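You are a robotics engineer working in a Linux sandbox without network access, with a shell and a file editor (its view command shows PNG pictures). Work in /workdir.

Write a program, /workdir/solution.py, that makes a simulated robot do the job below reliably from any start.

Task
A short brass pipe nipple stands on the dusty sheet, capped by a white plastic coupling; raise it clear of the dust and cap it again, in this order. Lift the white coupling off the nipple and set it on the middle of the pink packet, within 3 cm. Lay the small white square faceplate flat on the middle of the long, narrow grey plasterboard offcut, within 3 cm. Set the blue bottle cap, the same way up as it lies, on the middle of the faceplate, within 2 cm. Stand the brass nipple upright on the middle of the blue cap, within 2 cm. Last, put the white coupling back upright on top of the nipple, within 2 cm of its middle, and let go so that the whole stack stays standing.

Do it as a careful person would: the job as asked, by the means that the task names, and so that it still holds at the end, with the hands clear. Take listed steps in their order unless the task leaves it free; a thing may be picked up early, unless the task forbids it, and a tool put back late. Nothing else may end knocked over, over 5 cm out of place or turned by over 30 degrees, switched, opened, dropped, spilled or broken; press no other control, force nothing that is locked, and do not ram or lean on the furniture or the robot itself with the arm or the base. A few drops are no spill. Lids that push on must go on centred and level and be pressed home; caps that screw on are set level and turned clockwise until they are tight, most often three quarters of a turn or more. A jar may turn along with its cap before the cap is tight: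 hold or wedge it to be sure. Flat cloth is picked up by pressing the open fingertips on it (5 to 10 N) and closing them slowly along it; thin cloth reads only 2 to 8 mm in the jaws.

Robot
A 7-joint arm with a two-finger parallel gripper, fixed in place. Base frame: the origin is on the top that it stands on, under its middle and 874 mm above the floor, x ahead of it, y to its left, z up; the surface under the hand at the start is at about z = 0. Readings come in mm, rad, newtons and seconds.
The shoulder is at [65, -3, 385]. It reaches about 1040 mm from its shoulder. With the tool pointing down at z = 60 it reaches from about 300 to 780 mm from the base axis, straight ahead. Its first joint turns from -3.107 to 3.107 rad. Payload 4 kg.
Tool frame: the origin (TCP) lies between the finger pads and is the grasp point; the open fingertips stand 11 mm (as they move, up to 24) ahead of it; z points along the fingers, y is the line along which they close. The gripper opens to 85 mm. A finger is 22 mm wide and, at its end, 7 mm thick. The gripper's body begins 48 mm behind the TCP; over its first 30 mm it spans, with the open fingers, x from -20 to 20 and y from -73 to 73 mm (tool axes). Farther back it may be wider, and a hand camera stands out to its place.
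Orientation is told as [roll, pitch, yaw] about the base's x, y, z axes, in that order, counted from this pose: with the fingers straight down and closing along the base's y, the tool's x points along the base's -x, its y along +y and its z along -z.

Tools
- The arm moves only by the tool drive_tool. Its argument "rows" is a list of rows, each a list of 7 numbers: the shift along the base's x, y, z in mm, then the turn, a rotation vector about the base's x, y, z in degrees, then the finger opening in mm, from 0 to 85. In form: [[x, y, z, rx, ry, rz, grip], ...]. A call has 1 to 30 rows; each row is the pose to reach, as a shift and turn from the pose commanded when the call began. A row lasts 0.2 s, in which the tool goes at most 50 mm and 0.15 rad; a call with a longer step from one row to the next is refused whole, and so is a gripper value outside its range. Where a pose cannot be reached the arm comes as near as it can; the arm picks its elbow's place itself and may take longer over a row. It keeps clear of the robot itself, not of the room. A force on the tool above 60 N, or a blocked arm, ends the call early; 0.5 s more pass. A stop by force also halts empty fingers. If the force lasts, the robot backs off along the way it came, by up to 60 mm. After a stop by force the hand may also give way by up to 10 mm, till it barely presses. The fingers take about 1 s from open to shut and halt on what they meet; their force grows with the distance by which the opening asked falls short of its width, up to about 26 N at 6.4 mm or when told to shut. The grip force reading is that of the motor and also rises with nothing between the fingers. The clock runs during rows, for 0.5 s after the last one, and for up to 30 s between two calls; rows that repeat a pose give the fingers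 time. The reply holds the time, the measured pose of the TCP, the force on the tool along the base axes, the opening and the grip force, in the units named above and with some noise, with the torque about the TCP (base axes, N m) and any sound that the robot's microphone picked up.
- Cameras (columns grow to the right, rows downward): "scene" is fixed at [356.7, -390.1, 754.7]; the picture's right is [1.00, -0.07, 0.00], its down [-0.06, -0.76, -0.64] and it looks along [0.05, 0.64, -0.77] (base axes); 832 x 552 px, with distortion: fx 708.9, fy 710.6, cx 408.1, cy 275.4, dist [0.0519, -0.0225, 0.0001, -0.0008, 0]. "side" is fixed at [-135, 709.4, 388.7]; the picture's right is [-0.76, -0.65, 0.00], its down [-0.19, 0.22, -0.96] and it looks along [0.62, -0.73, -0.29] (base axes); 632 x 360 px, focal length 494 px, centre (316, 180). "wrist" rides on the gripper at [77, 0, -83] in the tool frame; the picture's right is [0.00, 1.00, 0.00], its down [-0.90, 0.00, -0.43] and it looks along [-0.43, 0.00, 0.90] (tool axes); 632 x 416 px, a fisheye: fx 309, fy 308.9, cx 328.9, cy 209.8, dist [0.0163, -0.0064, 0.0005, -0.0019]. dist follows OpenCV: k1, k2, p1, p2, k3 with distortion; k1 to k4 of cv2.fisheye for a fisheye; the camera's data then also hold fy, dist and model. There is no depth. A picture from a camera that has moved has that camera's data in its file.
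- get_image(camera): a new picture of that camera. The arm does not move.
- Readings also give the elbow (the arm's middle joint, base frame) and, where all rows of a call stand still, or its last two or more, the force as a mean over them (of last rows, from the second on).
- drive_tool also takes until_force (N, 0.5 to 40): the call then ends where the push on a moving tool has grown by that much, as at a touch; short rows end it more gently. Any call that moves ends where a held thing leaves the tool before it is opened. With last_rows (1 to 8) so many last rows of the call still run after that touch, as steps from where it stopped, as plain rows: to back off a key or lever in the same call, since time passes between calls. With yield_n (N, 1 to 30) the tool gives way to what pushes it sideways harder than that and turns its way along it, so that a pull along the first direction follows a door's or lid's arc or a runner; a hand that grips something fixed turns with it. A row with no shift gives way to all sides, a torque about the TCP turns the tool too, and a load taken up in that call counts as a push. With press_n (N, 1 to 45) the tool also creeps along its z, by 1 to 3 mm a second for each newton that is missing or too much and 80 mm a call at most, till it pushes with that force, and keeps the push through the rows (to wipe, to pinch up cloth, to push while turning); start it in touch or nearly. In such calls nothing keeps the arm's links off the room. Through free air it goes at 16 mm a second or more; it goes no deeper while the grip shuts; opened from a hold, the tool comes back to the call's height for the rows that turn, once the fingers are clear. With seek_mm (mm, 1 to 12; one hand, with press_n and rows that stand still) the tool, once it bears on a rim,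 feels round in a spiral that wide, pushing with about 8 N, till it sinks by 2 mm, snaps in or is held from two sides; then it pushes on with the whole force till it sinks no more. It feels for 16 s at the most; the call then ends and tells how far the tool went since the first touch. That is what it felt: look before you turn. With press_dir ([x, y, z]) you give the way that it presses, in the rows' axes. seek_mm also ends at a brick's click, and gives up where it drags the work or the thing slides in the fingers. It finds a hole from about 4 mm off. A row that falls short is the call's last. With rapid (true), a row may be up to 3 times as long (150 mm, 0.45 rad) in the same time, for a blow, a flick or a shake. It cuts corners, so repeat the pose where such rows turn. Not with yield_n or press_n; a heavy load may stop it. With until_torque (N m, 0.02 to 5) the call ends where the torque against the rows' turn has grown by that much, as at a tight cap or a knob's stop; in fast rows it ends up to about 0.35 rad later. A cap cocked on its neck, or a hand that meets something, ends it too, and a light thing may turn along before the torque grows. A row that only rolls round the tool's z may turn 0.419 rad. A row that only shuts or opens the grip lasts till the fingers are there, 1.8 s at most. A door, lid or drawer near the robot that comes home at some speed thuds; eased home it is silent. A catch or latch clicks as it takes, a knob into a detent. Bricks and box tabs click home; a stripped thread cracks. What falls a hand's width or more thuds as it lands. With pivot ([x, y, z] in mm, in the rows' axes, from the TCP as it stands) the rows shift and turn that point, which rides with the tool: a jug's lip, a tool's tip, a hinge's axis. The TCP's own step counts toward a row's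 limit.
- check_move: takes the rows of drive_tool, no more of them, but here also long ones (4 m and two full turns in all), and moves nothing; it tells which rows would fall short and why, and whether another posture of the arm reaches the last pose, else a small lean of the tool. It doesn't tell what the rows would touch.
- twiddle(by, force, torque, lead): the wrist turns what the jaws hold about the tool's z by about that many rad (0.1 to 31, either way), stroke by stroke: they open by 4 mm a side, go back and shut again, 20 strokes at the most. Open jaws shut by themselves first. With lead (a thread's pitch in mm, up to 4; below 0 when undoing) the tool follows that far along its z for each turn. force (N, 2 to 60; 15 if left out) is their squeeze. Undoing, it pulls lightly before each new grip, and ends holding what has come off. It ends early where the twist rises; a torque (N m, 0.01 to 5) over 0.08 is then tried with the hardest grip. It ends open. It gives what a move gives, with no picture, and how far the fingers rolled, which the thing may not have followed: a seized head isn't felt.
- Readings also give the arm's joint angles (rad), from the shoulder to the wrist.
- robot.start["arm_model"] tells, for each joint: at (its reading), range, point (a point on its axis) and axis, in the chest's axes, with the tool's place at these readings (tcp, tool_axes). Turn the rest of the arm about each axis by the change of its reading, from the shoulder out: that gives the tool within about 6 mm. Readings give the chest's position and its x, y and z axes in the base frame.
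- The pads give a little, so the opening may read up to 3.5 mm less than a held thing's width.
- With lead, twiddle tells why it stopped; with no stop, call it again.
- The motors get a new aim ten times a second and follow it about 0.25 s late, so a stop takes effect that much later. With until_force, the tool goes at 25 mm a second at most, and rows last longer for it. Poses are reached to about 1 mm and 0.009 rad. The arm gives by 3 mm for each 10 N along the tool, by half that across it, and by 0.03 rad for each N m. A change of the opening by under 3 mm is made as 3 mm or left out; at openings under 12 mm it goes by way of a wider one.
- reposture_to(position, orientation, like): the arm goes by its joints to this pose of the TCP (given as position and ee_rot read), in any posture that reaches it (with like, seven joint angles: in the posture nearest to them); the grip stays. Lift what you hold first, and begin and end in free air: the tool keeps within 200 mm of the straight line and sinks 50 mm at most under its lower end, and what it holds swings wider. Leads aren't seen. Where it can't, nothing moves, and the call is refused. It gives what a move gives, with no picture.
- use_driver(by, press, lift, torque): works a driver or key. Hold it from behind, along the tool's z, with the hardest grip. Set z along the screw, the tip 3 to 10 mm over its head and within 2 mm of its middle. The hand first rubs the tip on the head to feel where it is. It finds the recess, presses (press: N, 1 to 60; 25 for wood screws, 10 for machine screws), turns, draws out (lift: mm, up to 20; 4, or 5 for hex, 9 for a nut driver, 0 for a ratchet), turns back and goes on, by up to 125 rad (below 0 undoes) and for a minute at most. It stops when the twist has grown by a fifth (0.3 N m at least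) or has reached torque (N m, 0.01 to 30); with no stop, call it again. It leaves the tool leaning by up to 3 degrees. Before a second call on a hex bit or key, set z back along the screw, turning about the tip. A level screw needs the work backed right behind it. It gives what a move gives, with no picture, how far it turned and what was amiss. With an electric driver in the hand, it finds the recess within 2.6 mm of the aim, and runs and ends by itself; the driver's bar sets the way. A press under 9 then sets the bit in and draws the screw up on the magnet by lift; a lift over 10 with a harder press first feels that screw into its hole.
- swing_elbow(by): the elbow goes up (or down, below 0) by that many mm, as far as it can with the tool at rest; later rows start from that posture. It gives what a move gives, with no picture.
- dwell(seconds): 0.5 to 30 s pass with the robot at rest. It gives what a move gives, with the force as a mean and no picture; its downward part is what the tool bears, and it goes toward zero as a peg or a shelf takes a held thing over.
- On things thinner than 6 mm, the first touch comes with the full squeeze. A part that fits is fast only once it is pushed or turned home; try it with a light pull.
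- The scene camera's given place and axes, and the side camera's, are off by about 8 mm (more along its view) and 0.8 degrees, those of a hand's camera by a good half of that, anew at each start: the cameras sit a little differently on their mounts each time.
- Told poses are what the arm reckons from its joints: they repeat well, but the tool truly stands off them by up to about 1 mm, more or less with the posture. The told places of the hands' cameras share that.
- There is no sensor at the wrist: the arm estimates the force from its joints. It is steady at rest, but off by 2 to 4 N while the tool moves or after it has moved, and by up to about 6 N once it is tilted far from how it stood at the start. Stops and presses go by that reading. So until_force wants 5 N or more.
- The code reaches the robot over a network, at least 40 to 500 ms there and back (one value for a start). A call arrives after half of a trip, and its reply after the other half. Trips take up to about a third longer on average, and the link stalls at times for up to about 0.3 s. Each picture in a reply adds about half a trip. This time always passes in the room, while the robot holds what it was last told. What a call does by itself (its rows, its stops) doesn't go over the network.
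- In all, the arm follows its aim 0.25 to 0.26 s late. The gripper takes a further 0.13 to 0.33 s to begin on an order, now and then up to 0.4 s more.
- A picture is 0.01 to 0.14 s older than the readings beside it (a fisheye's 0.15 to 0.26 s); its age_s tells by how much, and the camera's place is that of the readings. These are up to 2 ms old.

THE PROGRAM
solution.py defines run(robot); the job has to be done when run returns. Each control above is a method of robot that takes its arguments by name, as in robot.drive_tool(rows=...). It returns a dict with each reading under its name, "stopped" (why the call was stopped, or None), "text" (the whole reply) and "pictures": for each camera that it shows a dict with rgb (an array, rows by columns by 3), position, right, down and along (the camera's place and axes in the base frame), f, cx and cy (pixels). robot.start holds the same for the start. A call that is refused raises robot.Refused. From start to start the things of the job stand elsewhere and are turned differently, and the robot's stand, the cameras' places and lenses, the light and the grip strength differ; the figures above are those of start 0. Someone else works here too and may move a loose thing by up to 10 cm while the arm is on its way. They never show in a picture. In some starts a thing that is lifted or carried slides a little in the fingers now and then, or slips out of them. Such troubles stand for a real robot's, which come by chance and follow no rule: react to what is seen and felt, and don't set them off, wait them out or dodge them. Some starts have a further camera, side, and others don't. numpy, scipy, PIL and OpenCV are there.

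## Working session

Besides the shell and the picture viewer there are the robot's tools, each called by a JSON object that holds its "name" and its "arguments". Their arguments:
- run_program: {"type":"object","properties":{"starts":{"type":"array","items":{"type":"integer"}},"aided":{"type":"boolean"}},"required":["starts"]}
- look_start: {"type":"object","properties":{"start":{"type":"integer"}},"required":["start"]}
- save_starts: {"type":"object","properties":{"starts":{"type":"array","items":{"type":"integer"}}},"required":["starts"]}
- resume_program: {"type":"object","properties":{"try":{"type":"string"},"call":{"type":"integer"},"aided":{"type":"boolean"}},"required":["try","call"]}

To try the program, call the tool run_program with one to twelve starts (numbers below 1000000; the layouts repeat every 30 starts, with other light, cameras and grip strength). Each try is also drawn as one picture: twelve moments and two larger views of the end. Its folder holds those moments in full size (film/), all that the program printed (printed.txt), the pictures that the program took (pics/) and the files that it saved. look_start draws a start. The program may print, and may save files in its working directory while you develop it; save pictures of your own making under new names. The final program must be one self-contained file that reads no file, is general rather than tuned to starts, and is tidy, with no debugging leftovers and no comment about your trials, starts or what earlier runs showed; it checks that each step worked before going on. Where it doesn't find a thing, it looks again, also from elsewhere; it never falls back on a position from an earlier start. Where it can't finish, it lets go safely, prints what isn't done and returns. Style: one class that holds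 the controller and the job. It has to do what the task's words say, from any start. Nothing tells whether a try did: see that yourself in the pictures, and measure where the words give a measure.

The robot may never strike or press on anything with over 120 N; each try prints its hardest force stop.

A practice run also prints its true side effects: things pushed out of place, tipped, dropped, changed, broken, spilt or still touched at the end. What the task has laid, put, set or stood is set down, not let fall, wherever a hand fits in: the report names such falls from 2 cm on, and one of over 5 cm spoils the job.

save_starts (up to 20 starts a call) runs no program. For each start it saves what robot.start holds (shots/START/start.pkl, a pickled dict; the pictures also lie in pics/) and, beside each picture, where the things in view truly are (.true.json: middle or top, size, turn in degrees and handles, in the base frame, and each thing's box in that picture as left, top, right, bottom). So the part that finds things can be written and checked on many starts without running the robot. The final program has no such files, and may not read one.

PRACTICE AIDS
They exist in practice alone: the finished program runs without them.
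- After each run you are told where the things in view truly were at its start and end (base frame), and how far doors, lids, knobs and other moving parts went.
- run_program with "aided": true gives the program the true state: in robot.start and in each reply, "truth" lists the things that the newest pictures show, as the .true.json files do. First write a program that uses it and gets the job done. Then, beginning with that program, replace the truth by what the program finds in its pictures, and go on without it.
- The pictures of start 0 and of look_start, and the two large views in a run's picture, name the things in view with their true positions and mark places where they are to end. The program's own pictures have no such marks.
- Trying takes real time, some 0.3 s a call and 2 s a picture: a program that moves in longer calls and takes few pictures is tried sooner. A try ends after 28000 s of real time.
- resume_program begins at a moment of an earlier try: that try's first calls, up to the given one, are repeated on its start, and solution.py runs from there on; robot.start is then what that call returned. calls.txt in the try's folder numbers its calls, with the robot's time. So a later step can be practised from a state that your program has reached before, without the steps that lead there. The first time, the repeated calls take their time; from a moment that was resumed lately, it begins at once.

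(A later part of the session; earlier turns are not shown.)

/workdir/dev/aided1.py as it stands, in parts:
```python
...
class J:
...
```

View /workdir/dev/m.jpg

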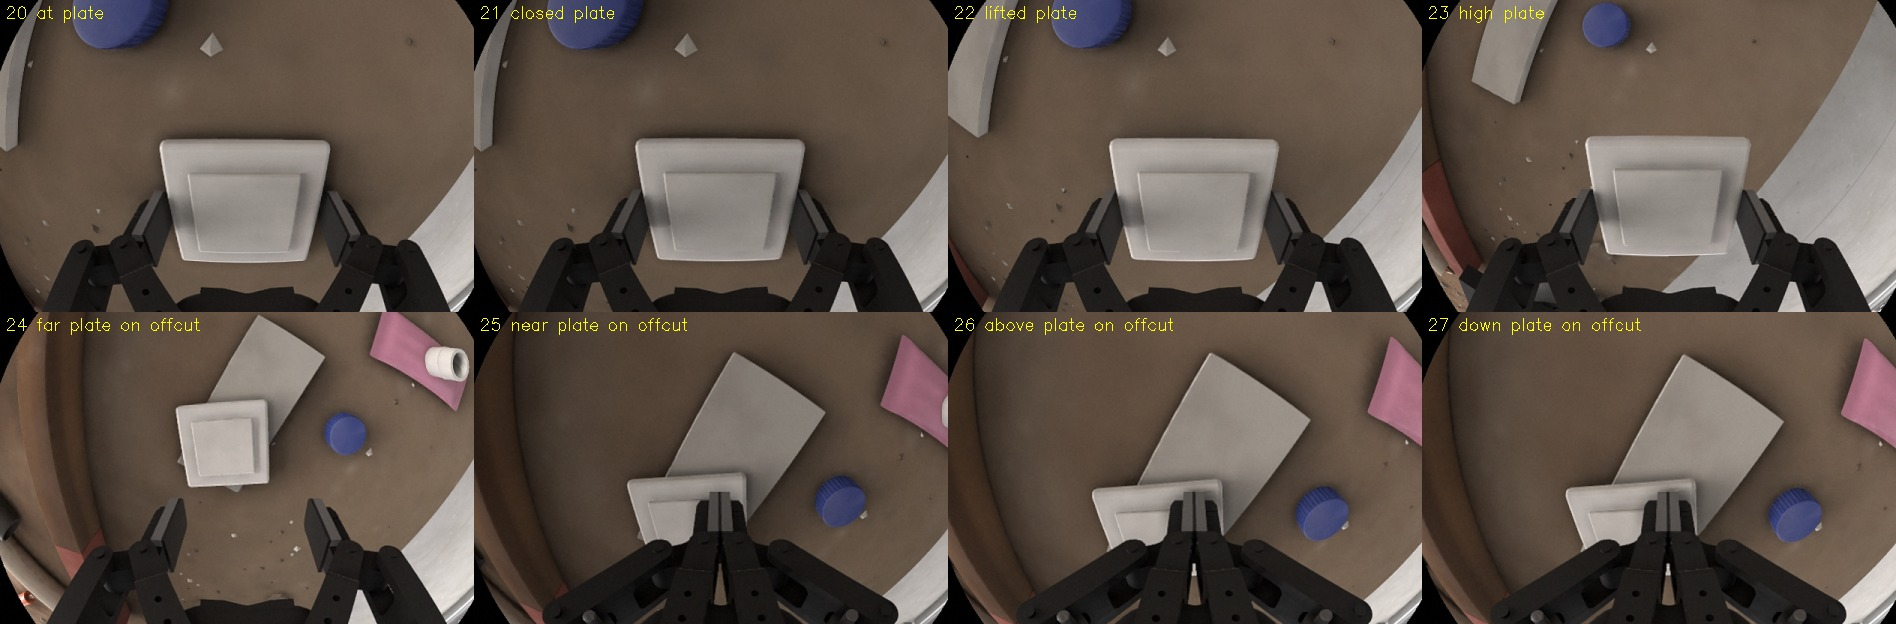

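```bash
cd /workdir; cat > dev/slide.py <<'E'
import pickle,glob,numpy as np,sys
from scipy.spatial.transform import Rotation as Rot
N=dict(coupling='white pipe coupling',packet='wall plug packet',plate='blank faceplate',offcut='plasterboard offcut',cap='bottle cap',nipple='brass nipple')
for d in sorted(glob.glob('runs/00[45]_*')):
    log=pickle.load(open(d+'/log.pkl','rb')); print(d); o=''
    for e in log:
        w=e['tag'].split()
        if w[0] in('closed','lifted','high') or (' on ' in e['tag'] and w[0] in('far','near','above')):
            t=[t for t in e['truth'] if t['name']==N[w[1]]]
            if w[0]=='closed': o+='\n   '+w[1][:4]
            if not t: o+=' ?';continue
            R=Rot.from_euler('xyz',e['state']['ee_rot']).as_matrix()
            q=R.T@(np.array(t[0]['centre'])-e['state']['position'])
            o+=f" ({q[0]:.0f},{q[2]:.0f},{t[0]['tilt']})"
    print(o[1:])
E
python3 dev/slide.py
```

```text
runs/004_start1
   coup (1,-8,0) (-0,-8,1) (-0,-8,1) (0,-9,1) (1,-8,1) (-0,-7,1)
   plat (-0,-8,0) (0,-9,0) (-0,-9,0) (0,-8,0) (0,-8,0) (-1,-9,0)
   cap (1,-16,0) (1,-16,0) (1,-16,0) (1,-16,1) (1,-16,1) (1,-17,0)
   nipp (-1,-17,0) (-0,-17,0) (-0,-17,0) (-0,-17,0) (-0,-17,0) (-1,-17,0)
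   coup (0,-9,0) (-1,-9,0) (-1,-8,0) (0,-9,0) (-1,-8,0) (0,-9,0)
runs/005_start14
   coup (-1,-9,0) (-1,-8,1) (-1,-9,1) (-1,-9,0) (-1,-8,0) (-1,-8,0)
   plat (0,-8,0) (-0,-9,0) (0,-9,1) (1,-9,0) (1,-8,0) (0,-9,0)
   cap (-1,-16,0) (-0,-17,0) (-1,-15,0) (0,-17,0) (-1,-16,0) (-1,-17,0)
   nipp (0,-17,0) (-0,-17,0) (-1,-17,0) (-1,-19,1) (-2,-25,0) (-1,-25,0)
   coup (0,-10,0) (0,-10,0) (0,-10,1) (1,-9,0) (1,-9,0) (0,-9,0)
runs/005_start2
   coup (-0,-10,0) (0,-10,0) (-1,-9,0) (-0,-9,0) (-1,-9,0) (-0,-9,0)
   plat (-0,-8,0) (1,-8,0) (0,-13,1) (-6,-112,0) (32,-44,0) (29,-28,0)
   cap (1,-17,0) (0,-17,1) (3,-121,0) (-0,-121,0) (42,-73,0) (40,-42,0)
   nipp (0,-16,0) (0,-17,0) (0,-17,0) (-1,-17,0) (0,-16,0) (-1,-16,0)
   coup (-0,-9,0) (-1,-9,1) (-0,-9,0) (-0,-10,0) (-0,-9,0) (-0,-10,0)
runs/005_start21
   coup (0,-8,0) (-0,-10,1) (-0,-9,1) (-0,-9,0) (1,-9,1) (-0,-9,1)
   plat (-1,-8,0) (-1,-9,0) (-1,-8,0) (-1,-8,0) (-0,-9,1) (-0,-8,0)
   cap (-0,-14,0) (0,-16,0) (0,-15,0) (0,-15,1) (0,-16,0) (1,-15,0)
   nipp (0,-17,0) (-0,-16,0) (-1,-17,0) (0,-17,0) (-0,-17,0) (-1,-17,0)
   coup (2,-9,0) (1,-8,0) (1,-9,0) (1,-9,0) (1,-9,0) (1,-8,0)
runs/005_start3
   coup (-1,-7,0) (-2,-7,0) (-1,-8,0) (-1,-8,0) (-0,-8,0) (-2,-7,0)
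   plat (-1,-8,0) (-1,-8,0) (-1,-9,1) (-1,-9,1) (-0,-9,0) (0,-9,0)
   cap (-0,-16,0) (-1,-16,1) (-0,-16,1) (-0,-16,1) (-0,-15,0) (-1,-16,0)
   nipp (0,-17,0) (0,-17,1) (0,-17,1) (1,-17,1) (0,-18,0) (1,-18,0)
   coup (-1,-8,0) (-1,-9,0) (-0,-9,0) (-0,-9,0) (0,-8,1) (-0,-8,0)
runs/005_start5
   coup (0,-9,0) (-0,-9,0) (-1,-9,0) (1,-9,0) (0,-9,0) (0,-9,0)
   plat (0,-9,0) (0,-9,1) (-0,-9,0) (0,-9,0) (1,-9,0) (0,-10,0)
   cap (-0,-16,0) (0,-17,0) (-0,-17,0) (0,-16,0) (0,-17,0) (0,-16,0)
   nipp (-0,-16,0) (-0,-16,0) (-0,-17,1) (-0,-17,0) (-0,-16,0) (-0,-16,0)
   coup (0,-10,0) (0,-10,0) (1,-9,0) (1,-10,0) (0,-9,0) (1,-9,0)
runs/005_start6
   coup (-0,-9,0) (-0,-9,0) (-0,-9,0) (-0,-9,0) (-0,-9,0) (-1,-8,0)
   plat (-1,-9,0) (-1,-10,0) (-1,-9,1) (-0,-10,0) (-1,-9,0) (-1,-9,1)
   cap (0,-16,0) (0,-16,0) (0,-16,0) (0,-17,1) (0,-16,0) (0,-16,0)
   nipp (-0,-17,0) (0,-17,1) (-0,-17,0) (0,-17,0) (0,-17,0) (0,-17,0)
   coup (1,-9,0) (1,-9,0) (0,-9,0) (1,-9,0) (1,-10,0) (-0,-9,0)
```

```bash
cd /workdir; cat > dev/col.py <<'E'
import pickle,glob,numpy as np,cv2,json
import matplotlib; matplotlib.use('Agg'); import matplotlib.pyplot as plt
E
python3 dev/col.py 2>&1 | tail -1
cat > dev/col.py <<'E'
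import pickle,glob,numpy as np,cv2,json
np.set_printoptions(precision=2,suppress=True,linewidth=200)
def chroma(rgb):
    L=np.log(cv2.GaussianBlur(rgb.astype(np.float32),(0,0),1.0)+8)
    return np.dstack([L[...,0]-L[...,1],L[...,2]-L[...,1],L[...,1]])
def proj(p,X):
    d=np.array(X,float)-p['position']; x,y,z=d@p['right'],d@p['down'],d@p['along']
    r=np.hypot(x,y);t=np.arctan2(r,z);k=p['dist'];t=t*(1+k[0]*t**2+k[1]*t**4)
    return p['cx']+p['f']*t*x/r,p['cy']+p['f']*t*y/r
S={}
for i in range(40):
    s=pickle.load(open(f'shots/{i}/start.pkl','rb'));p=s['pictures']['wrist'];C=chroma(p['rgb'])
    m=(C[...,0]>0.06)&(C[...,0]<0.3)&(C[...,1]<-0.06)&(C[...,1]>-0.35)
    sh=np.median(C[m],0); S.setdefault('sheet',[]).append(sh)
    for t in json.load(open(f'shots/{i}/pics/000_wrist.true.json'))['things']:
        u,v=proj(p,[*t['centre'][:2],t['foot_top_z'][1]])
        if 10<u<620 and 10<v<250: S.setdefault(t['name'],[]).append(C[int(v),int(u)]-sh)
for k,v in S.items(): print(k,len(v),*np.percentile(v,[0,10,50,90,100],axis=0))
for d in sorted(glob.glob('runs/00[45]_*')):
    log=pickle.load(open(d+'/log.pkl','rb')); o=[]
    for e in log[:-1]:
        C=chroma(e['pic']['rgb']); m=(C[...,0]>0.06)&(C[...,0]<0.3)&(C[...,1]<-0.06)&(C[...,1]>-0.35)
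        sh=np.median(C[m],0); o.append([*sh,m.mean()])
        if e['tag']=='at nipple':
            R=C[230:340,290:370].reshape(-1,3)-sh; b=R[R[:,1]<-0.25]; br=np.percentile(b,[10,50,90],axis=0)
        if e['tag']=='closed coupling': w=np.median(C[255:285,310:345].reshape(-1,3),0)-sh
    print(d[5:],*np.percentile(o,[0,100],axis=0),'brass',*br,'white',w)
E
python3 dev/col.py
```

```text
ModuleNotFoundError: No module named 'matplotlib'
sheet 40 [ 0.09 -0.21  4.26] [ 0.12 -0.19  4.36] [ 0.15 -0.16  4.49] [ 0.19 -0.14  4.59] [ 0.21 -0.12  4.63]
blank faceplate 37 [-0.15  0.13  0.61] [-0.14  0.13  0.65] [-0.13  0.14  0.68] [-0.12  0.14  0.74] [-0.11  0.14  0.82]
plasterboard offcut 37 [-0.14  0.11  0.41] [-0.13  0.11  0.46] [-0.12  0.12  0.51] [-0.11  0.12  0.57] [-0.1   0.12  0.59]
black pipe socket 1 [-0.15  0.13 -0.15] [-0.15  0.13 -0.15] [-0.15  0.13 -0.15] [-0.15  0.13 -0.15] [-0.15  0.13 -0.15]
plaster flake 9 [-0.06  0.02 -0.14] [-0.05  0.02 -0.11] [-0.04  0.04 -0.05] [-0.03  0.05  0.03] [-0.03  0.05  0.09]
red-tipped batten 16 [ 0.07 -0.09 -0.12] [ 0.09 -0.09 -0.11] [ 0.09 -0.07 -0.03] [ 0.1  -0.04  0.03] [ 0.11 -0.04  0.04]
wall plug packet 27 [0.19 0.29 0.11] [0.21 0.3  0.14] [0.23 0.31 0.17] [0.24 0.32 0.2 ] [0.25 0.34 0.27]
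bottle cap 22 [-0.25  0.49 -0.2 ] [-0.24  0.56 -0.15] [-0.22  0.6  -0.11] [-0.2   0.64 -0.05] [-0.19  0.66  0.03]
black waste pipe 3 [-0.14  0.11 -0.39] [-0.14  0.12 -0.32] [-0.14  0.14 -0.06] [-0.09  0.15  0.16] [-0.08  0.15  0.21]
brass nipple 3 [-0.14  0.14  0.38] [-0.13  0.14  0.41] [-0.13  0.15  0.51] [-0.12  0.15  0.56] [-0.12  0.15  0.58]
white pipe coupling 1 [-0.12  0.14 -0.26] [-0.12  0.14 -0.26] [-0.12  0.14 -0.26] [-0.12  0.14 -0.26] [-0.12  0.14 -0.26]
004_start1 [ 0.18 -0.16  4.43  0.43] [ 0.2  -0.15  4.75  0.83] brass [ 0.08 -0.77 -1.  ] [ 0.2  -0.58 -0.59] [ 0.25 -0.36 -0.08] white [-0.11  0.11  0.28]
005_start14 [ 0.13 -0.16  4.35  0.38] [ 0.16 -0.15  4.73  0.83] brass [ 0.08 -0.75 -0.95] [ 0.2  -0.55 -0.61] [ 0.24 -0.35 -0.17] white [-0.08  0.12  0.3 ]
005_start2 [ 0.16 -0.17  4.26  0.49] [ 0.18 -0.17  4.62  0.84] brass [ 0.08 -0.72 -1.52] [ 0.19 -0.51 -0.57] [ 0.23 -0.35 -0.16] white [-0.1   0.11  0.23]
005_start21 [ 0.09 -0.14  4.3   0.48] [ 0.11 -0.13  4.66  0.8 ] brass [ 0.08 -0.75 -1.11] [ 0.2  -0.58 -0.62] [ 0.23 -0.36 -0.22] white [-0.07  0.12  0.26]
005_start3 [ 0.11 -0.16  4.34  0.41] [ 0.12 -0.15  4.75  0.79] brass [ 0.08 -0.75 -1.56] [ 0.19 -0.54 -0.61] [ 0.24 -0.36 -0.18] white [-0.1   0.09  0.15]
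005_start5 [ 0.15 -0.15  4.25  0.41] [ 0.16 -0.15  4.63  0.82] brass [ 0.08 -0.76 -0.93] [ 0.19 -0.53 -0.62] [ 0.24 -0.34 -0.11] white [-0.09  0.12  0.25]
005_start6 [ 0.13 -0.17  4.39  0.44] [ 0.14 -0.16  4.72  0.79] brass [ 0.08 -0.75 -0.99] [ 0.19 -0.51 -0.61] [ 0.24 -0.33 -0.12] white [-0.11  0.1   0.22]
```

```bash
cd /workdir; cat > dev/vis.py <<'E'
from types import SimpleNamespace as Record

import cv2
import numpy as np
from scipy.ndimage import map_coordinates
from scipy.optimize import least_squares
from scipy.spatial.transform import Rotation


# ---------------------------------------------------------------- geometry

def pose(position=(0, 0, 0), yaw=0.0, pitch=0.0):
    """A 4x4 pose: pitched about y, then yawed about z (degrees)."""
    matrix = np.eye(4)
    matrix[:3, :3] = Rotation.from_euler("yz", [pitch, yaw], degrees=True).as_matrix()
    matrix[:3, 3] = position
    return matrix


def nudged(matrix, change):
    """The pose shifted by change[:3] (mm) and turned on the spot by change[3:] (degrees)."""
    result = matrix.copy()
    result[:3, 3] += change[:3]
    result[:3, :3] = cv2.Rodrigues(np.radians(change[3:]))[0] @ matrix[:3, :3]
    return result


def placed(matrix, points):
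    return np.asarray(points) @ matrix[:3, :3].T + matrix[:3, 3]


def yaw_of(matrix):
    """Heading in degrees, taken from the y axis, which a pitch leaves level."""
    return np.degrees(np.arctan2(-matrix[0, 1], matrix[1, 1]))


def tilt_of(matrix):
    return np.degrees(np.arccos(np.clip(matrix[2, 2], -1, 1)))


def ring(radius, z, corners=48):
    angle = np.arange(corners) * 2 * np.pi / corners
    return np.column_stack([radius * np.cos(angle), radius * np.sin(angle), np.full(corners, z)])


def oblong(half_x, half_y, z, rounding=0.0):
    points = ring(rounding, z, 16) @ pose(yaw=11.25)[:3, :3].T
    signs = np.repeat([[1, 1], [-1, 1], [-1, -1], [1, -1]], 4, axis=0)
    points[:, :2] += signs * [half_x - rounding, half_y - rounding]
    return points


def block(xs, ys, zs):
    return np.array([[x, y, z] for x in xs for y in ys for z in zs], float)


def prism(radius, half_height, corners=48):
    return np.vstack([ring(radius, -half_height, corners), ring(radius, half_height, corners)])


def fingertip(opening):
    """How far the fingertips stand ahead of the TCP; they swing on 57 mm links."""
    return np.sqrt(57.15 ** 2 - (opening / 2 - 5.6) ** 2) - 32.6


def hand_parts(opening):
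    """Convex pieces that enclose the gripper, in the hand's frame (z up, camera at -x)."""
    inner, tip = opening / 2, -fingertip(opening)
    pad = block((-11, 11), (inner, inner + 7.5), (tip, tip + 38))
    finger = np.vstack([block((-11, 11), (inner + 7, inner + 13), (tip + 6,)),
                        block((-14, 14), (inner + 6, inner + 22), (tip + 44,))])
    links = np.vstack([block((-20, 20), (inner + 2, inner + 32), (tip + 38,)),
                       block((-20, 20), (6, min(73, inner + 58)), (62,))])
    side = [pad, finger, links]
    return side + [part * [1, -1, 1] for part in side] + [block((-22, 22), (-45, 45), (48, 75))]


# ---------------------------------------------------------------- the things

def shapes(P):
  return {
    "coupling": Record(colour="pale", height=38.0, half=(15, 15), symmetry=0, bore=P['cb'],
                       parts=[prism(P['cr'], P['ch']), prism(P['cr2'], P['ch2'])]),
    "nipple": Record(colour="brass", height=40.0, half=(13, 13), symmetry=60, bore=P['nb'],
                     parts=[prism(P['nr'], P['nh']), prism(P['nr2'], P['nh2'], 6)]),
    "cap": Record(colour="blue", height=18.0, half=(20, 20), symmetry=0, bore=None,
                  parts=[np.vstack([ring(P['kr'], -9), ring(P['kr'], P['kz']), ring(P['kr2'], 9)])]),
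    "faceplate": Record(colour="pale", height=9.0, half=(41, 41), symmetry=90, bore=None,
                        parts=[np.vstack([oblong(P['p0'], P['p0'], P['pz0'], P['pc']), oblong(P['p1'], P['p1'], P['pz1'], P['pc'])])]),
    "offcut": Record(colour="pale", height=12.5, half=(80, 35), symmetry=180, bore=None,
                     parts=[oblong(P['ox'], P['oy'], P['oz'])]),
    "packet": Record(colour="pink", height=20.0, half=(30, 75), symmetry=180, bore=None,
                     parts=[np.vstack([oblong(P['ax'], P['ay'], P['az']), oblong(P['bx'], P['by'], P['bz'])])]),
  }
PAR=dict(cb=11.6,cr=15,ch=19,cr2=15.7,ch2=3,nb=7,nr=10.5,nh=20,nr2=15,nh2=5,kr=20.2,kz=8,kr2=19.5,p0=41,pz0=-3.5,pc=2.5,p1=40.5,pz1=1.5,ox=80,oy=35,oz=6.25,ax=29,ay=75,az=0,bx=22,by=55,bz=8)
SHAPES=shapes(PAR)

EDGE_CHANNELS = {"pale": (0.15, 0.25, 0.6), "pink": (1.0, -2.0, 1.0),
                 "blue": (-1.3, 0.0, 1.0), "brass": (1.3, 0.0, -1.3), "bore": (-1.0, -1.0, 0.0)}


# ---------------------------------------------------------------- pictures

def ramp(values, low, high):
    return np.clip((values - low) / (high - low), 0, 1)


def make_view(picture, opening):
    """A picture with its camera, and its colours taken relative to the brown sheet's."""
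    rgb = cv2.GaussianBlur(picture["rgb"].astype(np.float32), (0, 0), 0.7) + 8
    logs = np.log(cv2.GaussianBlur(rgb, (0, 0), 0.8))
    red, blue = logs[..., 0] - logs[..., 1], logs[..., 2] - logs[..., 1]
    brown = (red - blue > 0.17) & (red - blue < 0.55) & (red > 0.03) & (blue < -0.04)
    sheet = np.median(logs[brown if brown.mean() > 0.02 else ...].reshape(-1, 3), axis=0)
    red, blue, light = red - sheet[0] + sheet[1], blue - sheet[2] + sheet[1], logs[..., 1] - sheet[1]
    colours = {
        "pale": ramp(blue - red, 0.08, 0.16) * ramp(blue - red, 0.55, 0.4)
        * ramp(red + blue, 0.3, 0.15) * ramp(light, -0.15, 0.1),
        "pink": ramp(red + blue, 0.2, 0.35) * ramp(red, -0.02, 0.06),
        "blue": ramp(blue - red, 0.4, 0.55),
        "brass": ramp(red - blue, 0.15, 0.35)}
    told = pose(picture["position"])
    axes = np.column_stack([picture["right"], picture["down"], picture["along"]])
    told[:3, :3] = Rotation.from_matrix(axes).as_matrix()
    black = (picture["rgb"].max(axis=2) < 8).astype(np.uint8)
    black = cv2.dilate(cv2.morphologyEx(black, cv2.MORPH_OPEN, np.ones((9, 9))), np.ones((9, 9)))
    return Record(lens=picture, told=told, camera=told, opening=opening, blind=black,
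                  rgb=rgb / np.exp(sheet), colours=colours)


def project(lens, camera, points):
    """Pixels (column, row) of points for a camera at that pose."""
    local = (points - camera[:3, 3]) @ camera[:3, :3]
    x, y, z = local[..., 0], local[..., 1], local[..., 2]
    k = lens.get("dist", np.zeros(5))
    radius = np.maximum(np.hypot(x, y), 1e-9)
    angle = np.minimum(np.arctan2(radius, z), 1.5)
    if lens.get("model") == "fisheye":
        s = angle ** 2
        gain = angle * (1 + s * (k[0] + s * (k[1] + s * (k[2] + s * k[3])))) / radius
    else:
        s = np.minimum(np.tan(angle) ** 2, 2)
        gain = np.tan(angle) * (1 + s * (k[0] + s * (k[1] + s * k[4]))) / radius
    return np.stack([lens["cx"] + lens["f"] * gain * x,
                     lens["cy"] + lens.get("fy", lens["f"]) * gain * y], axis=-1)


def silhouette(view, corners):
    """Points, some 2.5 pixels apart, round the outline of a convex piece."""
    rays = corners - view.camera[:3, 3]
    ahead = rays.mean(axis=0) / np.linalg.norm(rays.mean(axis=0))
    across = np.linalg.svd(ahead[None])[2][1:]
    flat = view.lens["f"] * (rays @ across.T) / np.maximum(rays @ ahead, 1)[:, None]
    order = cv2.convexHull(flat.astype(np.float32), returnPoints=False)[:, 0]
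    order = np.append(order, order[0])
    length = np.append(0, np.cumsum(np.linalg.norm(np.diff(flat[order], axis=0), axis=1)))
    steps = np.linspace(0, length[-1], int(np.clip(length[-1] / 2.5, 24, 240)), endpoint=False)
    return np.column_stack([np.interp(steps, length, corners[order, axis]) for axis in range(3)])


def covered(view, parts, margin=0):
    """Mask of the pixels that these convex pieces cover."""
    mask = np.zeros(view.blind.shape, np.uint8)
    for part in parts:
        pixels = project(view.lens, view.camera, silhouette(view, part))
        cv2.fillPoly(mask, [np.round(pixels * 8).astype(np.int32)], 1, shift=3)
    return cv2.dilate(mask, np.ones((2 * margin + 1,) * 2, np.uint8))


def sample(image, pixels, outside=0.0, order=1):
    return map_coordinates(image, [pixels[..., 1], pixels[..., 0]], order=order, cval=outside)


def edge_points(view, name, where, hidden, reach):
    """Where the picture's edges lie beside the outline that a thing would have at that pose.

    Gives the outline's visible points (thing's frame), their normals, the edges found within
    reach pixels, a weight for each, and the share of the outline that is visible."""
    shape = SHAPES[name]
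    parts = [placed(where, part) for part in shape.parts]
    loops = [(silhouette(view, part), shape.colour) for part in parts]
    outlines = [project(view.lens, view.camera, loop).astype(np.float32) for loop, _ in loops]
    if shape.bore:
        eye = placed(np.linalg.inv(where), view.camera[:3, 3])
        end = np.sign(eye[2]) * shape.parts[0][:, 2].max()
        if abs(eye[2]) - abs(end) > 0.4 * np.hypot(eye[0], eye[1]):
            loops.append((placed(where, ring(shape.bore, end)), "bore"))
    offsets = np.arange(-reach - 1, reach + 1.01, 0.5)
    found, total = [], 0
    for index, (loop, colour) in enumerate(loops):
        pixels = project(view.lens, view.camera, loop)
        tangents = np.roll(pixels, -1, axis=0) - np.roll(pixels, 1, axis=0)
        normals = tangents[:, ::-1] * [1, -1] / (np.linalg.norm(tangents, axis=1)[:, None] + 1e-9)
        normals *= np.sign(np.sum(normals * (pixels - pixels.mean(axis=0))))
        free = np.ones(len(loop), bool)
        for other, outline in enumerate(outlines):
            if other != index and colour != "bore":
                free &= [cv2.pointPolygonTest(outline, tuple(p), True) < 0 for p in pixels]
        total += free.sum()
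        free &= sample(hidden, pixels, outside=1, order=0) == 0
        loop, pixels, normals = loop[free], pixels[free], normals[free]
        lines = pixels[:, None] + offsets[:, None] * normals[:, None]
        profiles = sum(weight * sample(view.rgb[..., channel], lines, outside=np.nan)
                       for channel, weight in enumerate(EDGE_CHANNELS[colour]))
        falls = np.nan_to_num(profiles[:, :-2] - profiles[:, 2:])
        falls[sample(hidden, lines[:, 1:-1], outside=1, order=0) > 0] = 0
        peaks = (falls[:, 1:-1] >= falls[:, :-2]) & (falls[:, 1:-1] > falls[:, 2:])
        nearness = np.exp(-0.5 * (offsets[2:-2] / (0.8 * reach)) ** 2)
        best = 1 + np.argmax(np.where(peaks, falls[:, 1:-1] * nearness, -1), axis=1)
        rows = np.arange(len(best))
        before, peak, after = (falls[rows, best + step] for step in (-1, 0, 1))
        fine = np.clip(0.5 * (after - before) / np.maximum(2 * peak - before - after, 1e-6), -1, 1)
        edges = pixels + (offsets[best + 1] + 0.5 * fine)[:, None] * normals
        found.append((loop, normals, edges, ramp(peak, 0.025, 0.08) * peaks[rows, best - 1]))
    points, normals, edges, weights = (np.concatenate(column) for column in zip(*found))
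    return Record(points=placed(np.linalg.inv(where), points), normals=normals, edges=edges,
                  weights=weights, visible=len(points) / max(total, 1))


def misfit(view, camera, where, match):
    """Signed distances in pixels from the matched edges to the outline."""
    pixels = project(view.lens, camera, placed(where, match.points))
    return np.sum((pixels - match.edges) * match.normals, axis=1)


def fit(view, name, where, hidden, freedom, reaches=(10, 6, 4, 2.5, 2.5)):
    """Refine a pose by the edges, along the six-vectors of freedom only, and rate the result."""
    freedom = np.asarray(freedom, float)
    for reach in reaches:
        match = edge_points(view, name, where, hidden, reach)
        if match.weights.sum() < 10:
            return Record(pose=where, score=0.0, error=9.0, visible=0.0)
        change = np.zeros(len(freedom))
        errors = misfit(view, view.camera, where, match)
        slopes = np.column_stack([misfit(view, view.camera, nudged(where, 0.1 * way), match) - errors
                                  for way in freedom]) / 0.1
        for scale in (1.0, 0.5, 0.25, 0.2):
            weights = match.weights / (1 + ((errors + slopes @ change) / (scale * reach)) ** 2)
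            normal = slopes.T @ (weights[:, None] * slopes) + 0.02 * np.eye(len(freedom))
            change = -np.linalg.solve(normal, slopes.T @ (weights * errors))
        where = nudged(where, change @ freedom)
    match = edge_points(view, name, where, hidden, 2.5)
    errors = np.abs(misfit(view, view.camera, where, match))
    if match.weights.sum() < 10:
        return Record(pose=where, score=0.0, error=9.0, visible=0.0)
    inside = (covered(view, [placed(where, part) for part in SHAPES[name].parts]) > 0) & (hidden == 0)
    colour = view.colours[SHAPES[name].colour][inside].mean() if inside.any() else 0.0
    support = np.mean(match.weights * ramp(errors, 1.8, 0.9))
    return Record(pose=where, score=support * ramp(colour, 0.2, 0.6), visible=match.visible,
                  error=np.average(errors, weights=match.weights))


def candidates(view, name, hidden, centre, span, z, count=4):
    """Likely (x, y, yaw) of a thing: where its footprint best matches its colour, seen from above."""
    shape = SHAPES[name]
    cell = 2.0 if max(shape.half) < 30 else 3.0
    axis = np.arange(-span, span + cell, cell)
    x, y = np.meshgrid(centre[0] + axis, centre[1] + axis)
    pixels = project(view.lens, view.camera, np.dstack([x, y, np.full_like(x, z)]))
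    evidence = (2 * view.colours[shape.colour] - 1) * (hidden == 0)
    plan = cv2.remap(evidence.astype(np.float32), pixels.astype(np.float32), None, cv2.INTER_LINEAR)
    size = int(np.hypot(*shape.half) / cell) + 7
    u, v = np.meshgrid(*[np.arange(-size, size + 1) * cell] * 2)
    yaws = np.arange(0, shape.symmetry, 7.5) if shape.symmetry > 60 else [0.0]
    scores = []
    for yaw in np.radians(yaws):
        along, across = u * np.cos(yaw) + v * np.sin(yaw), v * np.cos(yaw) - u * np.sin(yaw)
        if len(yaws) > 1:
            beyond = np.maximum(abs(along) - shape.half[0], abs(across) - shape.half[1])
        else:
            beyond = np.hypot(u, v) - shape.half[0] - 3
        core, rim = beyond < -2, (beyond > 2) & (beyond < 11)
        kernel = (core / core.sum() - rim / rim.sum()) / 2
        scores.append(cv2.filter2D(plan, -1, kernel, borderType=cv2.BORDER_CONSTANT))
    score, turn = np.max(scores, axis=0), np.argmax(scores, axis=0)
    result = []
    while len(result) < count and score.max() > 0.3:
        at = np.unravel_index(np.argmax(score), score.shape)
        result.append((x[at], y[at], yaws[turn[at]]))
        score[np.hypot(x - x[at], y - y[at]) < min(shape.half) * 0.8] = 0
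    return result
E
cat > dev/data.py <<'E'
import pickle,glob,numpy as np,sys,cv2
sys.path.insert(0,'dev')
import vis
from vis import *
np.set_printoptions(precision=2,suppress=True,linewidth=200)
N=dict(coupling='white pipe coupling',packet='wall plug packet',faceplate='blank faceplate',offcut='plasterboard offcut',cap='bottle cap',nipple='brass nipple')
a=np.radians(25.5)
MOUNT=pose((-77,0,83.65)); MOUNT[:3,:3]=np.array([[0,1,0],[np.cos(a),0,np.sin(a)],[np.sin(a),0,-np.cos(a)]]).T
def hand_of(v): return v.told@np.linalg.inv(MOUNT)
def truth(e):
    return {k:pose(t['centre'],t['yaw']) for k,n in N.items() for t in e['truth'] if t['name']==n and t['tilt']<3}
def hid(v,name,T,margin=4):
    parts=[placed(hand_of(v),p) for p in hand_parts(v.opening)]
    for k,w in T.items():
        if k!=name and w[2,3]>T[name][2,3]: parts+=[placed(w,p) for p in vis.SHAPES[k].parts]
    return covered(v,parts,margin)|v.blind
PLAN=np.eye(6)[[0,1,5]]
def draw(v,im,name,where,hidden,s=1):
    m=edge_points(v,name,where,hidden,2.5)
    for p,w in zip(project(v.lens,v.camera,placed(where,m.points)),m.weights):
        cv2.circle(im,tuple(np.round(((p+0.5)*s-0.5)*8).astype(int)),6,(0,255,0) if w>0.5 else (0,0,255),-1,cv2.LINE_AA,3)
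E
cat > dev/t1.py <<'E'
from data import *
import time
log=pickle.load(open('runs/005_start3/log.pkl','rb'))
ims=[]
for i in (0,2,5,10,19,23,31,44,63):
    e=log[i]; t=time.time(); v=make_view(e['pic'],e['state']['opening']); T=truth(e); im=e['pic']['rgb'][:,:,::-1].copy()
    hm=covered(v,[placed(hand_of(v),p) for p in hand_parts(v.opening)])
    cv2.drawContours(im,cv2.findContours(hm,cv2.RETR_LIST,1)[0],-1,(255,255,0),1)
    for k,w in T.items():
        h=hid(v,k,T); r=fit(v,k,w,h,PLAN)
        if r.score>0: print(i,k,r.pose[:3,3]-w[:3,3],'%.2f %.2f %.2f'%(r.score,r.error,r.visible)); draw(v,im,k,r.pose,h)
    ims.append(im)
print(time.time()-t)
cv2.imwrite('dev/m.jpg',np.vstack([np.hstack(ims[i:i+3]) for i in range(0,9,3)]),[1,92])
E
python3 dev/t1.py | column -c 200
```

```text
bash: column: command not found
Exception ignored on flushing sys.stdout:
BrokenPipeError: [Errno 32] Broken pipe
```

View /workdir/dev/m.jpg

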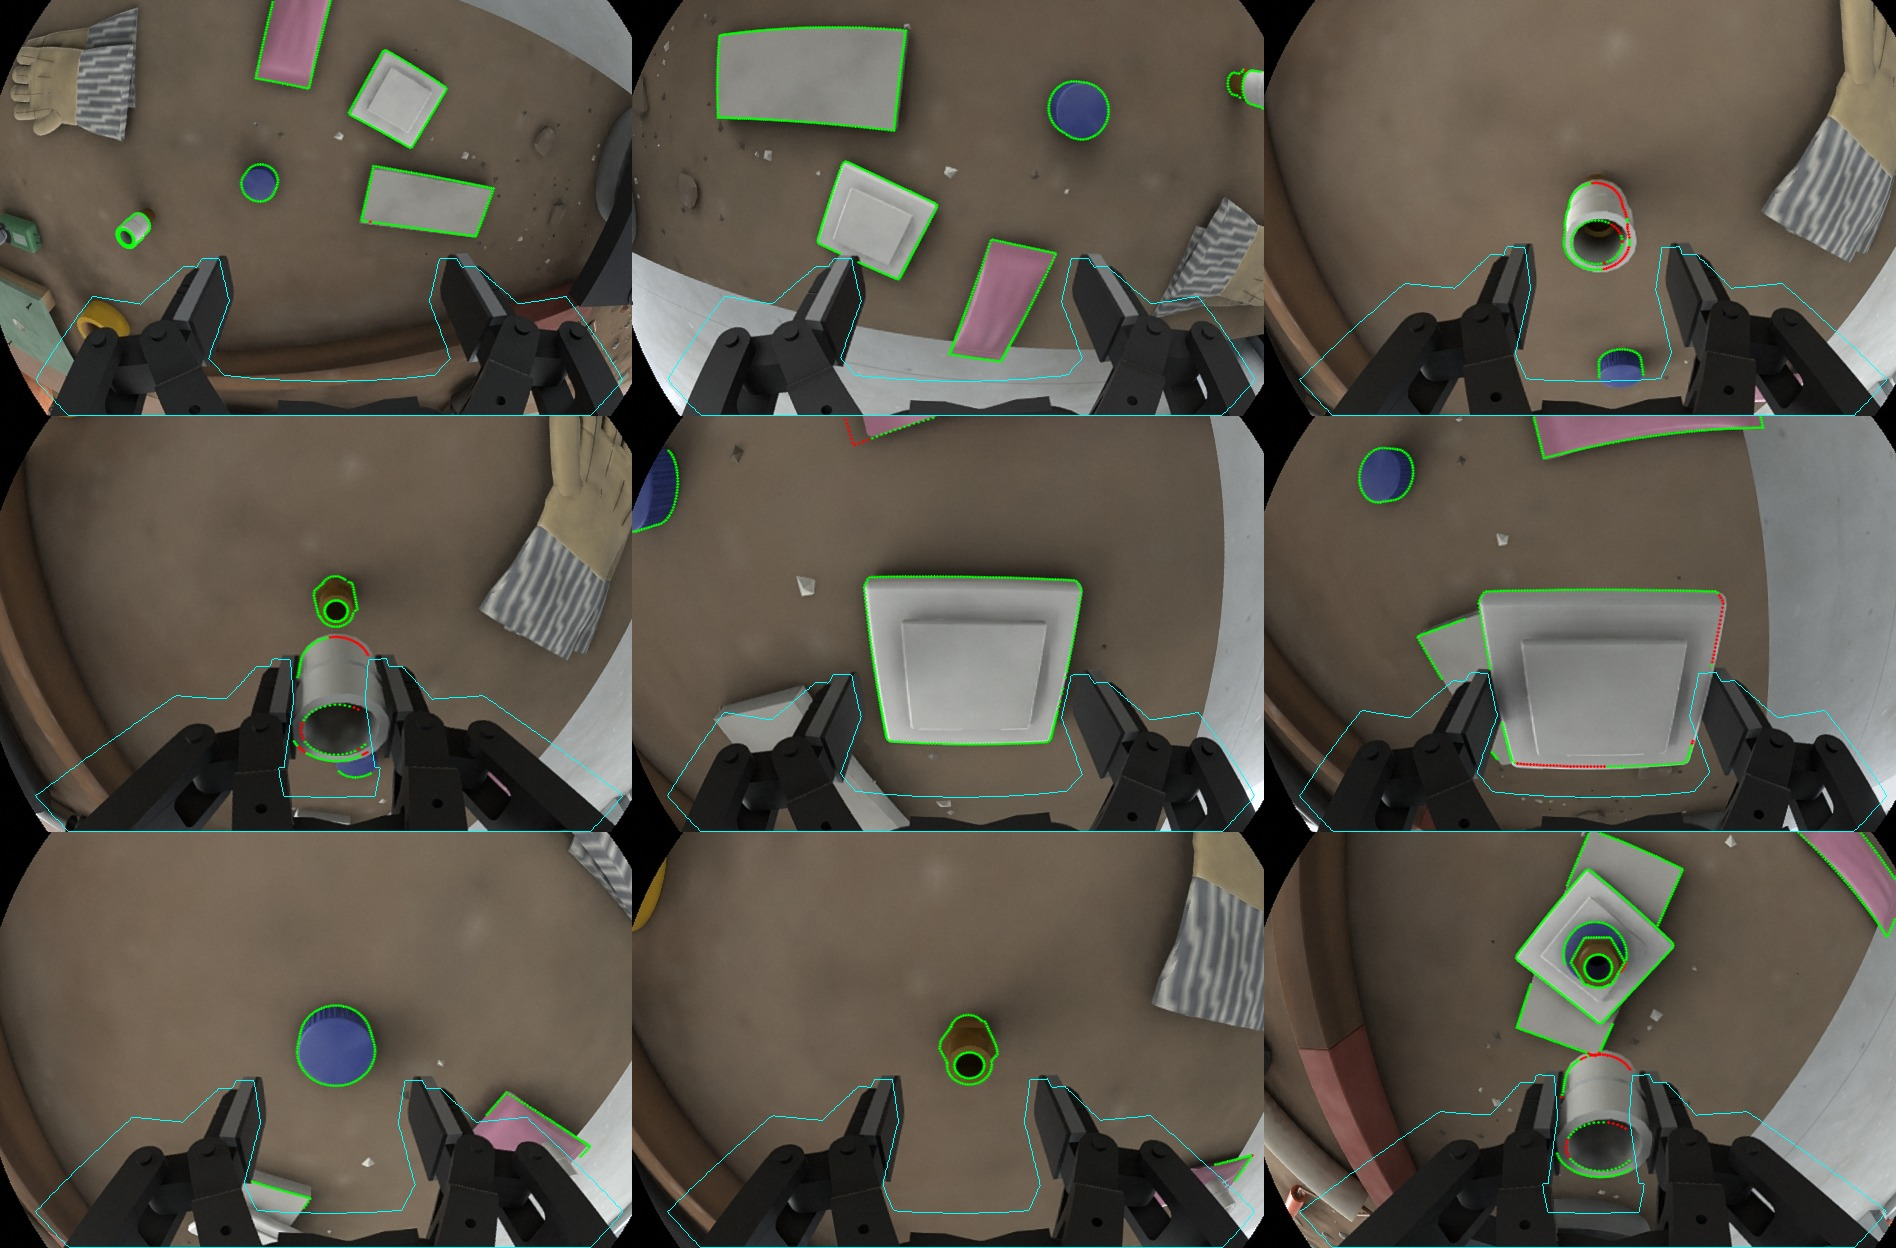

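```bash
cd /workdir; cat > dev/t2.py <<'E'
# offline bundle: per-run mount + instances, then shared shape parameters
from data import *
from scipy.spatial import cKDTree
import os
runs=sorted(glob.glob('runs/00[45]_*'))
def corr(d): return nudged(np.eye(4),d)
R=[]
for d in runs:
    log=pickle.load(open(d+'/log.pkl','rb')); obs=[]; inst={}
    for i,e in enumerate(log[:-1]):
        w=e['tag'].split()
        if w[0] not in('cal','far','near','above','left') : continue
        if 'start2' in d and not 'start21' in d and i>22: continue
        held=w[1] if (' on ' in e['tag'] and w[0]!='left') else None
        held={'plate':'faceplate'}.get(held,held)
        v=make_view(e['pic'],e['state']['opening']); T=truth(e); v.colours={k:x.astype(np.float16) for k,x in v.colours.items()}; v.lens={k:x for k,x in v.lens.items() if k!='rgb'}
        for k,p in T.items():
            if k==held: continue
            uv=project(v.lens,v.camera,p[:3,3])
            if not(60<uv[0]<570 and 30<uv[1]<270): continue
            if k=='nipple' and 'coupling' in T and np.linalg.norm(T['coupling'][:3,3]-p[:3,3])<30: continue
            z=min([44,39,10,4.5,17,6.25,9,30.5,20,59.5,83.5],key=lambda z:abs(z-p[2,3]))
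            z={'offcut':6.25,'packet':10}.get(k,z)
            key=(k,*p[:2,3],z); p=p.copy(); p[2,3]=z; inst.setdefault(key,p)
            obs.append(Record(v=v,k=k,key=key,T=T,tag=e['tag'],i=i))
    R.append(Record(d=d,obs=obs,inst=inst,delta=np.zeros(6)))
def bundle(r,reach):
    for o in r.obs:
        o.v.camera=o.v.told@corr(r.delta); o.m=edge_points(o.v,o.k,r.inst[o.key],hid(o.v,o.k,o.T,8 if reach>4 else 4),reach)
    keys=list(r.inst); n=6+3*len(keys); E=[];J=[];W=[]
    for o in r.obs:
        w=r.inst[o.key]; e=misfit(o.v,o.v.camera,w,o.m); j=np.zeros((len(e),n)); b=6+3*keys.index(o.key)
        for a in range(6): j[:,a]=(misfit(o.v,o.v.told@corr(r.delta+0.05*np.eye(6)[a]),w,o.m)-e)/0.05
        for a in range(3): j[:,b+a]=(misfit(o.v,o.v.camera,nudged(w,0.05*PLAN[a]),o.m)-e)/0.05
        E.append(e);J.append(j);W.append(o.m.weights*(0.05 if o.k=='packet' else 1))
    E=np.concatenate(E);J=np.vstack(J);W=np.concatenate(W);x=np.zeros(n)
    for s in (1,.5,.25,.2):
        w=W/(1+((E+J@x)/(s*reach))**2); x=-np.linalg.solve(J.T@(w[:,None]*J)+0.05*np.eye(n),J.T@(w*E))
    r.delta+=x[:6]
    for i,k in enumerate(keys): r.inst[k]=nudged(r.inst[k],x[6+3*i:9+3*i]@PLAN)
def dist(o,where,S):
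    sh=S[o.k]; parts=[placed(where,p) for p in sh.parts]; ds=[]
    def sd(loop):
        px=project(o.v.lens,o.v.camera,loop).astype(np.float32)
        return np.array([-cv2.pointPolygonTest(px,(float(a),float(b)),True) for a,b in o.m.edges[::3]])
    d=np.min([sd(silhouette(o.v,p)) for p in parts],axis=0)
    if sh.bore:
        b=sd(placed(where,ring(sh.bore,sh.parts[0][:,2].max()))); isb=np.hypot(*o.m.points[::3,:2].T)<vis.SHAPES[o.k].bore+0.1
        d=np.where(isb,b,d)
    return d
G={'coupling':['cb','cr','ch','cr2','ch2'],'nipple':['nb','nr','nh','nr2','nh2'],'cap':['kr','kz','kr2'],'faceplate':['p0','pz0','pc','p1','pz1'],'offcut':['ox','oy','oz'],'packet':['ax','ay','az','bx','by','bz']}
P=dict(PAR)
for r in R:
    for reach in (16,10,6,4,2.5): bundle(r,reach)
for it in range(4):
    for k,ps in G.items():
        E=[];J=[];W=[]
        SS=[shapes({**P,p:P[p]+0.2}) for p in ps]
        for r in R:
            for o in [o for o in r.obs if o.k==k and len(o.m.edges)>10][::2]:
                w=r.inst[o.key]; e=dist(o,w,vis.SHAPES); E.append(e);W.append(o.m.weights[::3]); J.append(np.column_stack([(dist(o,w,S)-e)/0.2 for S in SS]))
        E=np.concatenate(E);J=np.vstack(J);W=np.concatenate(W);x=np.zeros(len(ps))
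        for s in range(5):
            w=W/(1+((E+J@x)/0.7)**2); x=-np.linalg.solve(J.T@(w[:,None]*J)+2*np.eye(len(ps)),J.T@(w*E))
        for p,dx in zip(ps,x): P[p]+=dx
        if it in(0,3): print(k,{p:round(float(P[p]),2) for p in ps},'mad %.2f'%np.median(abs(E)))
    vis.SHAPES.update(shapes(P))
    for r in R: bundle(r,2.5); bundle(r,2.5)
for r in R:
    off=np.array([r.inst[k][:2,3]-k[1:3] for k in r.inst if k[0]!='packet']); print(r.d,r.delta,off.mean(0),off.std(0))
pickle.dump(({r.d:r.delta for r in R},P),open('dev/bundle.pkl','wb'))
E
time python3 dev/t2.py
```

```text
coupling {'cb': 11.87, 'cr': 15.65, 'ch': 19.14, 'cr2': 16.37, 'ch2': 2.87} mad 1.09
nipple {'nb': 7.18, 'nr': 10.42, 'nh': 19.72, 'nr2': 14.59, 'nh2': 5.21} mad 0.76
cap {'kr': 20.1, 'kz': 7.33, 'kr2': 19.1} mad 0.50
faceplate {'p0': 41.11, 'pz0': -3.36, 'pc': 2.94, 'p1': 40.86, 'pz1': 1.76} mad 0.51
offcut {'ox': 79.93, 'oy': 35.07, 'oz': 5.42} mad 0.48
packet {'ax': 28.75, 'ay': 75.01, 'az': -0.65, 'bx': 22.36, 'by': 54.99, 'bz': 7.53} mad 0.70
coupling {'cb': 12.1, 'cr': 15.94, 'ch': 18.97, 'cr2': 16.74, 'ch2': 2.88} mad 0.37
nipple {'nb': 7.22, 'nr': 10.44, 'nh': 19.53, 'nr2': 14.66, 'nh2': 5.4} mad 0.47
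cap {'kr': 20.17, 'kz': 6.92, 'kr2': 18.86} mad 0.37
faceplate {'p0': 41.11, 'pz0': -3.25, 'pc': 3.53, 'p1': 40.93, 'pz1': 2.09} mad 0.32
offcut {'ox': 79.97, 'oy': 35.14, 'oz': 5.13} mad 0.33
packet {'ax': 28.69, 'ay': 75.19, 'az': -0.75, 'bx': 23.22, 'by': 55.18, 'bz': 6.45} mad 0.51
runs/004_start1 [ 4.05 -3.79  2.67  0.14  0.37  0.1 ] [ 0.07 -0.09] [0.59 0.28]
runs/005_start14 [-1.25 -1.66  1.61 -0.14 -0.06  0.18] [-0.32 -1.28] [0.54 0.24]
runs/005_start2 [-0.88  1.16 -7.75 -0.38  0.72 -0.14] [-1.06 -1.3 ] [0.38 0.29]
runs/005_start21 [-7.88 -0.96  1.07 -0.42  0.39 -0.06] [ 0.79 -0.08] [0.4  0.34]
runs/005_start3 [-4.94  3.05  2.11 -0.16  0.68  0.16] [-0.27 -0.78] [0.46 0.36]
runs/005_start5 [ 0.16 -1.8   1.38  0.08 -0.22 -0.45] [-0.57  1.07] [0.41 0.21]
runs/005_start6 [ 0.39  0.45 -5.83  0.08 -0.05 -0.31] [-0.72 -0.02] [0.38 0.26]
real	0m32.180s
user	0m40.120s
sys	0m1.806s
```

```bash
cd /workdir; cat >> dev/t2.py <<'E'
for r in [R[0],R[4],R[6]]:
    print(r.d)
    for k in ('faceplate','cap','nipple','coupling'):
        s=''
        for o in r.obs:
            if o.k!=k or not(k[-3:] in o.tag or o.tag=='cal'): continue
            w=r.inst[o.key]; f=fit(o.v,o.k,w,hid(o.v,o.k,o.T),PLAN,(2.5,2.5)); f2=fit(o.v,o.k,w,hid(o.v,o.k,o.T),np.eye(6)[[0,1,2,5]],(2.5,2.5))
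            if f.visible<0.6: continue
            H=hand_of(o.v); d=H[:3,:3].T@(f.pose[:3,3]-w[:3,3])
            s+=f' {o.i}:({d[0]:.1f},{d[1]:.1f}|{f2.pose[2,3]-w[2,3]:.1f}|{f.error:.2f})'
        print('  ',k,s)
E
python3 dev/t2.py | tail -15
```

```text
runs/004_start1
   faceplate  0:(0.1,0.1|-0.3|0.12) 1:(0.1,-0.1|-0.5|0.18) 2:(-0.0,-0.0|-0.3|0.15) 3:(0.2,-0.3|0.3|0.18) 17:(-0.4,0.1|-0.1|0.15) 18:(-0.0,-0.1|0.2|0.19) 19:(0.0,0.2|-0.2|0.31) 29:(-0.5,0.1|0.4|0.21) 37:(-0.2,-0.0|-0.1|0.16) 38:(0.1,0.4|0.3|0.20) 42:(0.1,0.1|-0.1|0.19)
   cap  0:(0.3,0.5|1.3|0.18) 2:(-0.2,0.4|0.5|0.16) 30:(0.1,0.3|1.0|0.20) 31:(-0.0,-0.3|0.4|0.18) 32:(-0.2,-0.0|0.5|0.28) 42:(-0.6,0.3|-2.9|0.73) 50:(-0.1,-0.5|-2.9|0.57) 51:(-0.2,0.0|-2.0|0.50) 55:(0.1,0.4|0.8|0.40)
   nipple  43:(0.1,-0.2|-0.5|0.20) 44:(0.5,-0.4|0.8|0.26) 45:(-0.4,0.4|-0.2|0.30) 55:(-0.1,0.4|-1.5|0.38) 63:(0.4,-0.3|-1.9|0.30)
   coupling  0:(0.2,-0.2|0.9|0.27) 4:(-0.2,-0.0|1.1|0.28) 5:(-0.3,-0.4|-1.5|0.44) 6:(0.3,0.2|0.1|0.28) 16:(-0.0,-0.1|0.4|0.27) 56:(-0.1,-0.2|-0.5|0.19) 57:(0.2,0.1|0.0|0.20) 58:(-0.0,0.1|-0.7|0.39) 68:(-0.0,0.0|0.7|0.32)
runs/005_start3
   faceplate  0:(-0.1,0.3|0.2|0.21) 1:(0.5,0.2|-0.6|0.15) 2:(-0.1,0.1|-1.3|0.25) 3:(0.1,0.1|0.2|0.14) 17:(0.7,-0.1|0.8|0.23) 18:(0.0,-0.2|0.5|0.23) 19:(-0.5,0.0|-0.8|0.60) 29:(0.0,-0.9|0.2|0.16) 37:(-0.4,0.2|-0.1|0.12) 38:(0.2,0.3|1.0|0.25) 39:(0.5,-0.3|0.2|0.16) 42:(-0.0,-0.2|0.0|0.11)
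   cap  0:(-0.3,-0.2|-0.6|0.14) 1:(0.7,-0.8|-1.5|0.19) 2:(-0.3,-0.1|-0.2|0.09) 30:(0.4,0.3|0.4|0.14) 31:(0.3,0.0|0.1|0.14) 32:(-0.3,0.0|0.3|0.26) 42:(-0.1,-0.4|-1.8|0.46) 50:(0.1,0.1|-2.3|0.45) 51:(-1.3,-0.0|-1.5|0.40) 55:(0.4,0.2|-0.5|0.33)
   nipple  43:(-0.9,-0.1|-0.9|0.19) 44:(0.0,-0.4|2.7|0.45) 45:(0.1,0.2|0.0|0.20) 55:(0.1,0.4|-0.9|0.32) 63:(-0.1,-0.3|-0.3|0.28)
   coupling  0:(-0.8,0.8|-0.2|0.18) 4:(-0.6,0.7|0.7|0.23) 5:(0.3,0.2|3.4|0.91) 6:(0.0,-0.2|0.2|0.31) 16:(-0.0,0.1|-0.3|0.22) 56:(-0.3,-0.4|0.9|0.25) 57:(0.4,-0.1|-0.4|0.25) 58:(-0.1,0.2|-0.0|0.33) 68:(-0.0,-0.0|0.2|0.36)
runs/005_start6
   faceplate  0:(0.1,0.2|-3.4|0.34) 1:(0.4,-1.2|-0.7|0.25) 2:(-0.0,0.5|-0.8|0.22) 3:(-0.3,-0.1|-0.6|0.19) 17:(-0.2,0.0|-0.3|0.19) 18:(-0.1,0.1|-0.2|0.17) 19:(0.5,0.0|-0.0|0.32) 29:(0.0,0.1|0.2|0.19) 37:(0.8,-0.3|-1.2|0.37) 38:(0.6,-0.3|0.4|0.18) 42:(-0.1,0.1|-0.2|0.17)
   cap  0:(-0.2,-0.1|-0.6|0.13) 1:(0.7,-0.6|-2.0|0.20) 2:(0.3,0.3|0.5|0.14) 30:(0.2,0.3|0.9|0.18) 31:(0.5,-0.4|1.3|0.31) 32:(-0.2,-0.4|0.5|0.26) 42:(-0.1,-0.0|-2.4|0.52) 50:(-0.5,-0.0|-3.2|0.59) 51:(-0.2,0.1|-1.4|0.39) 55:(0.3,0.3|0.3|0.23)
   nipple  43:(-0.5,-0.0|0.1|0.18) 44:(0.1,0.2|1.4|0.26) 45:(0.1,-0.1|0.6|0.28) 55:(-0.1,0.3|-0.7|0.34) 63:(-0.1,-0.3|-1.0|0.27)
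   coupling  0:(-0.7,0.4|0.2|0.14) 4:(-0.3,-0.4|0.6|0.23) 5:(0.1,-1.0|3.1|0.75) 6:(0.1,0.5|1.0|0.50) 16:(-0.2,0.1|-0.4|0.26) 56:(0.0,-0.2|-0.3|0.25) 57:(0.3,-0.2|0.2|0.25) 58:(-0.3,0.1|-0.0|0.44) 68:(-0.0,-0.0|0.2|0.31)
```

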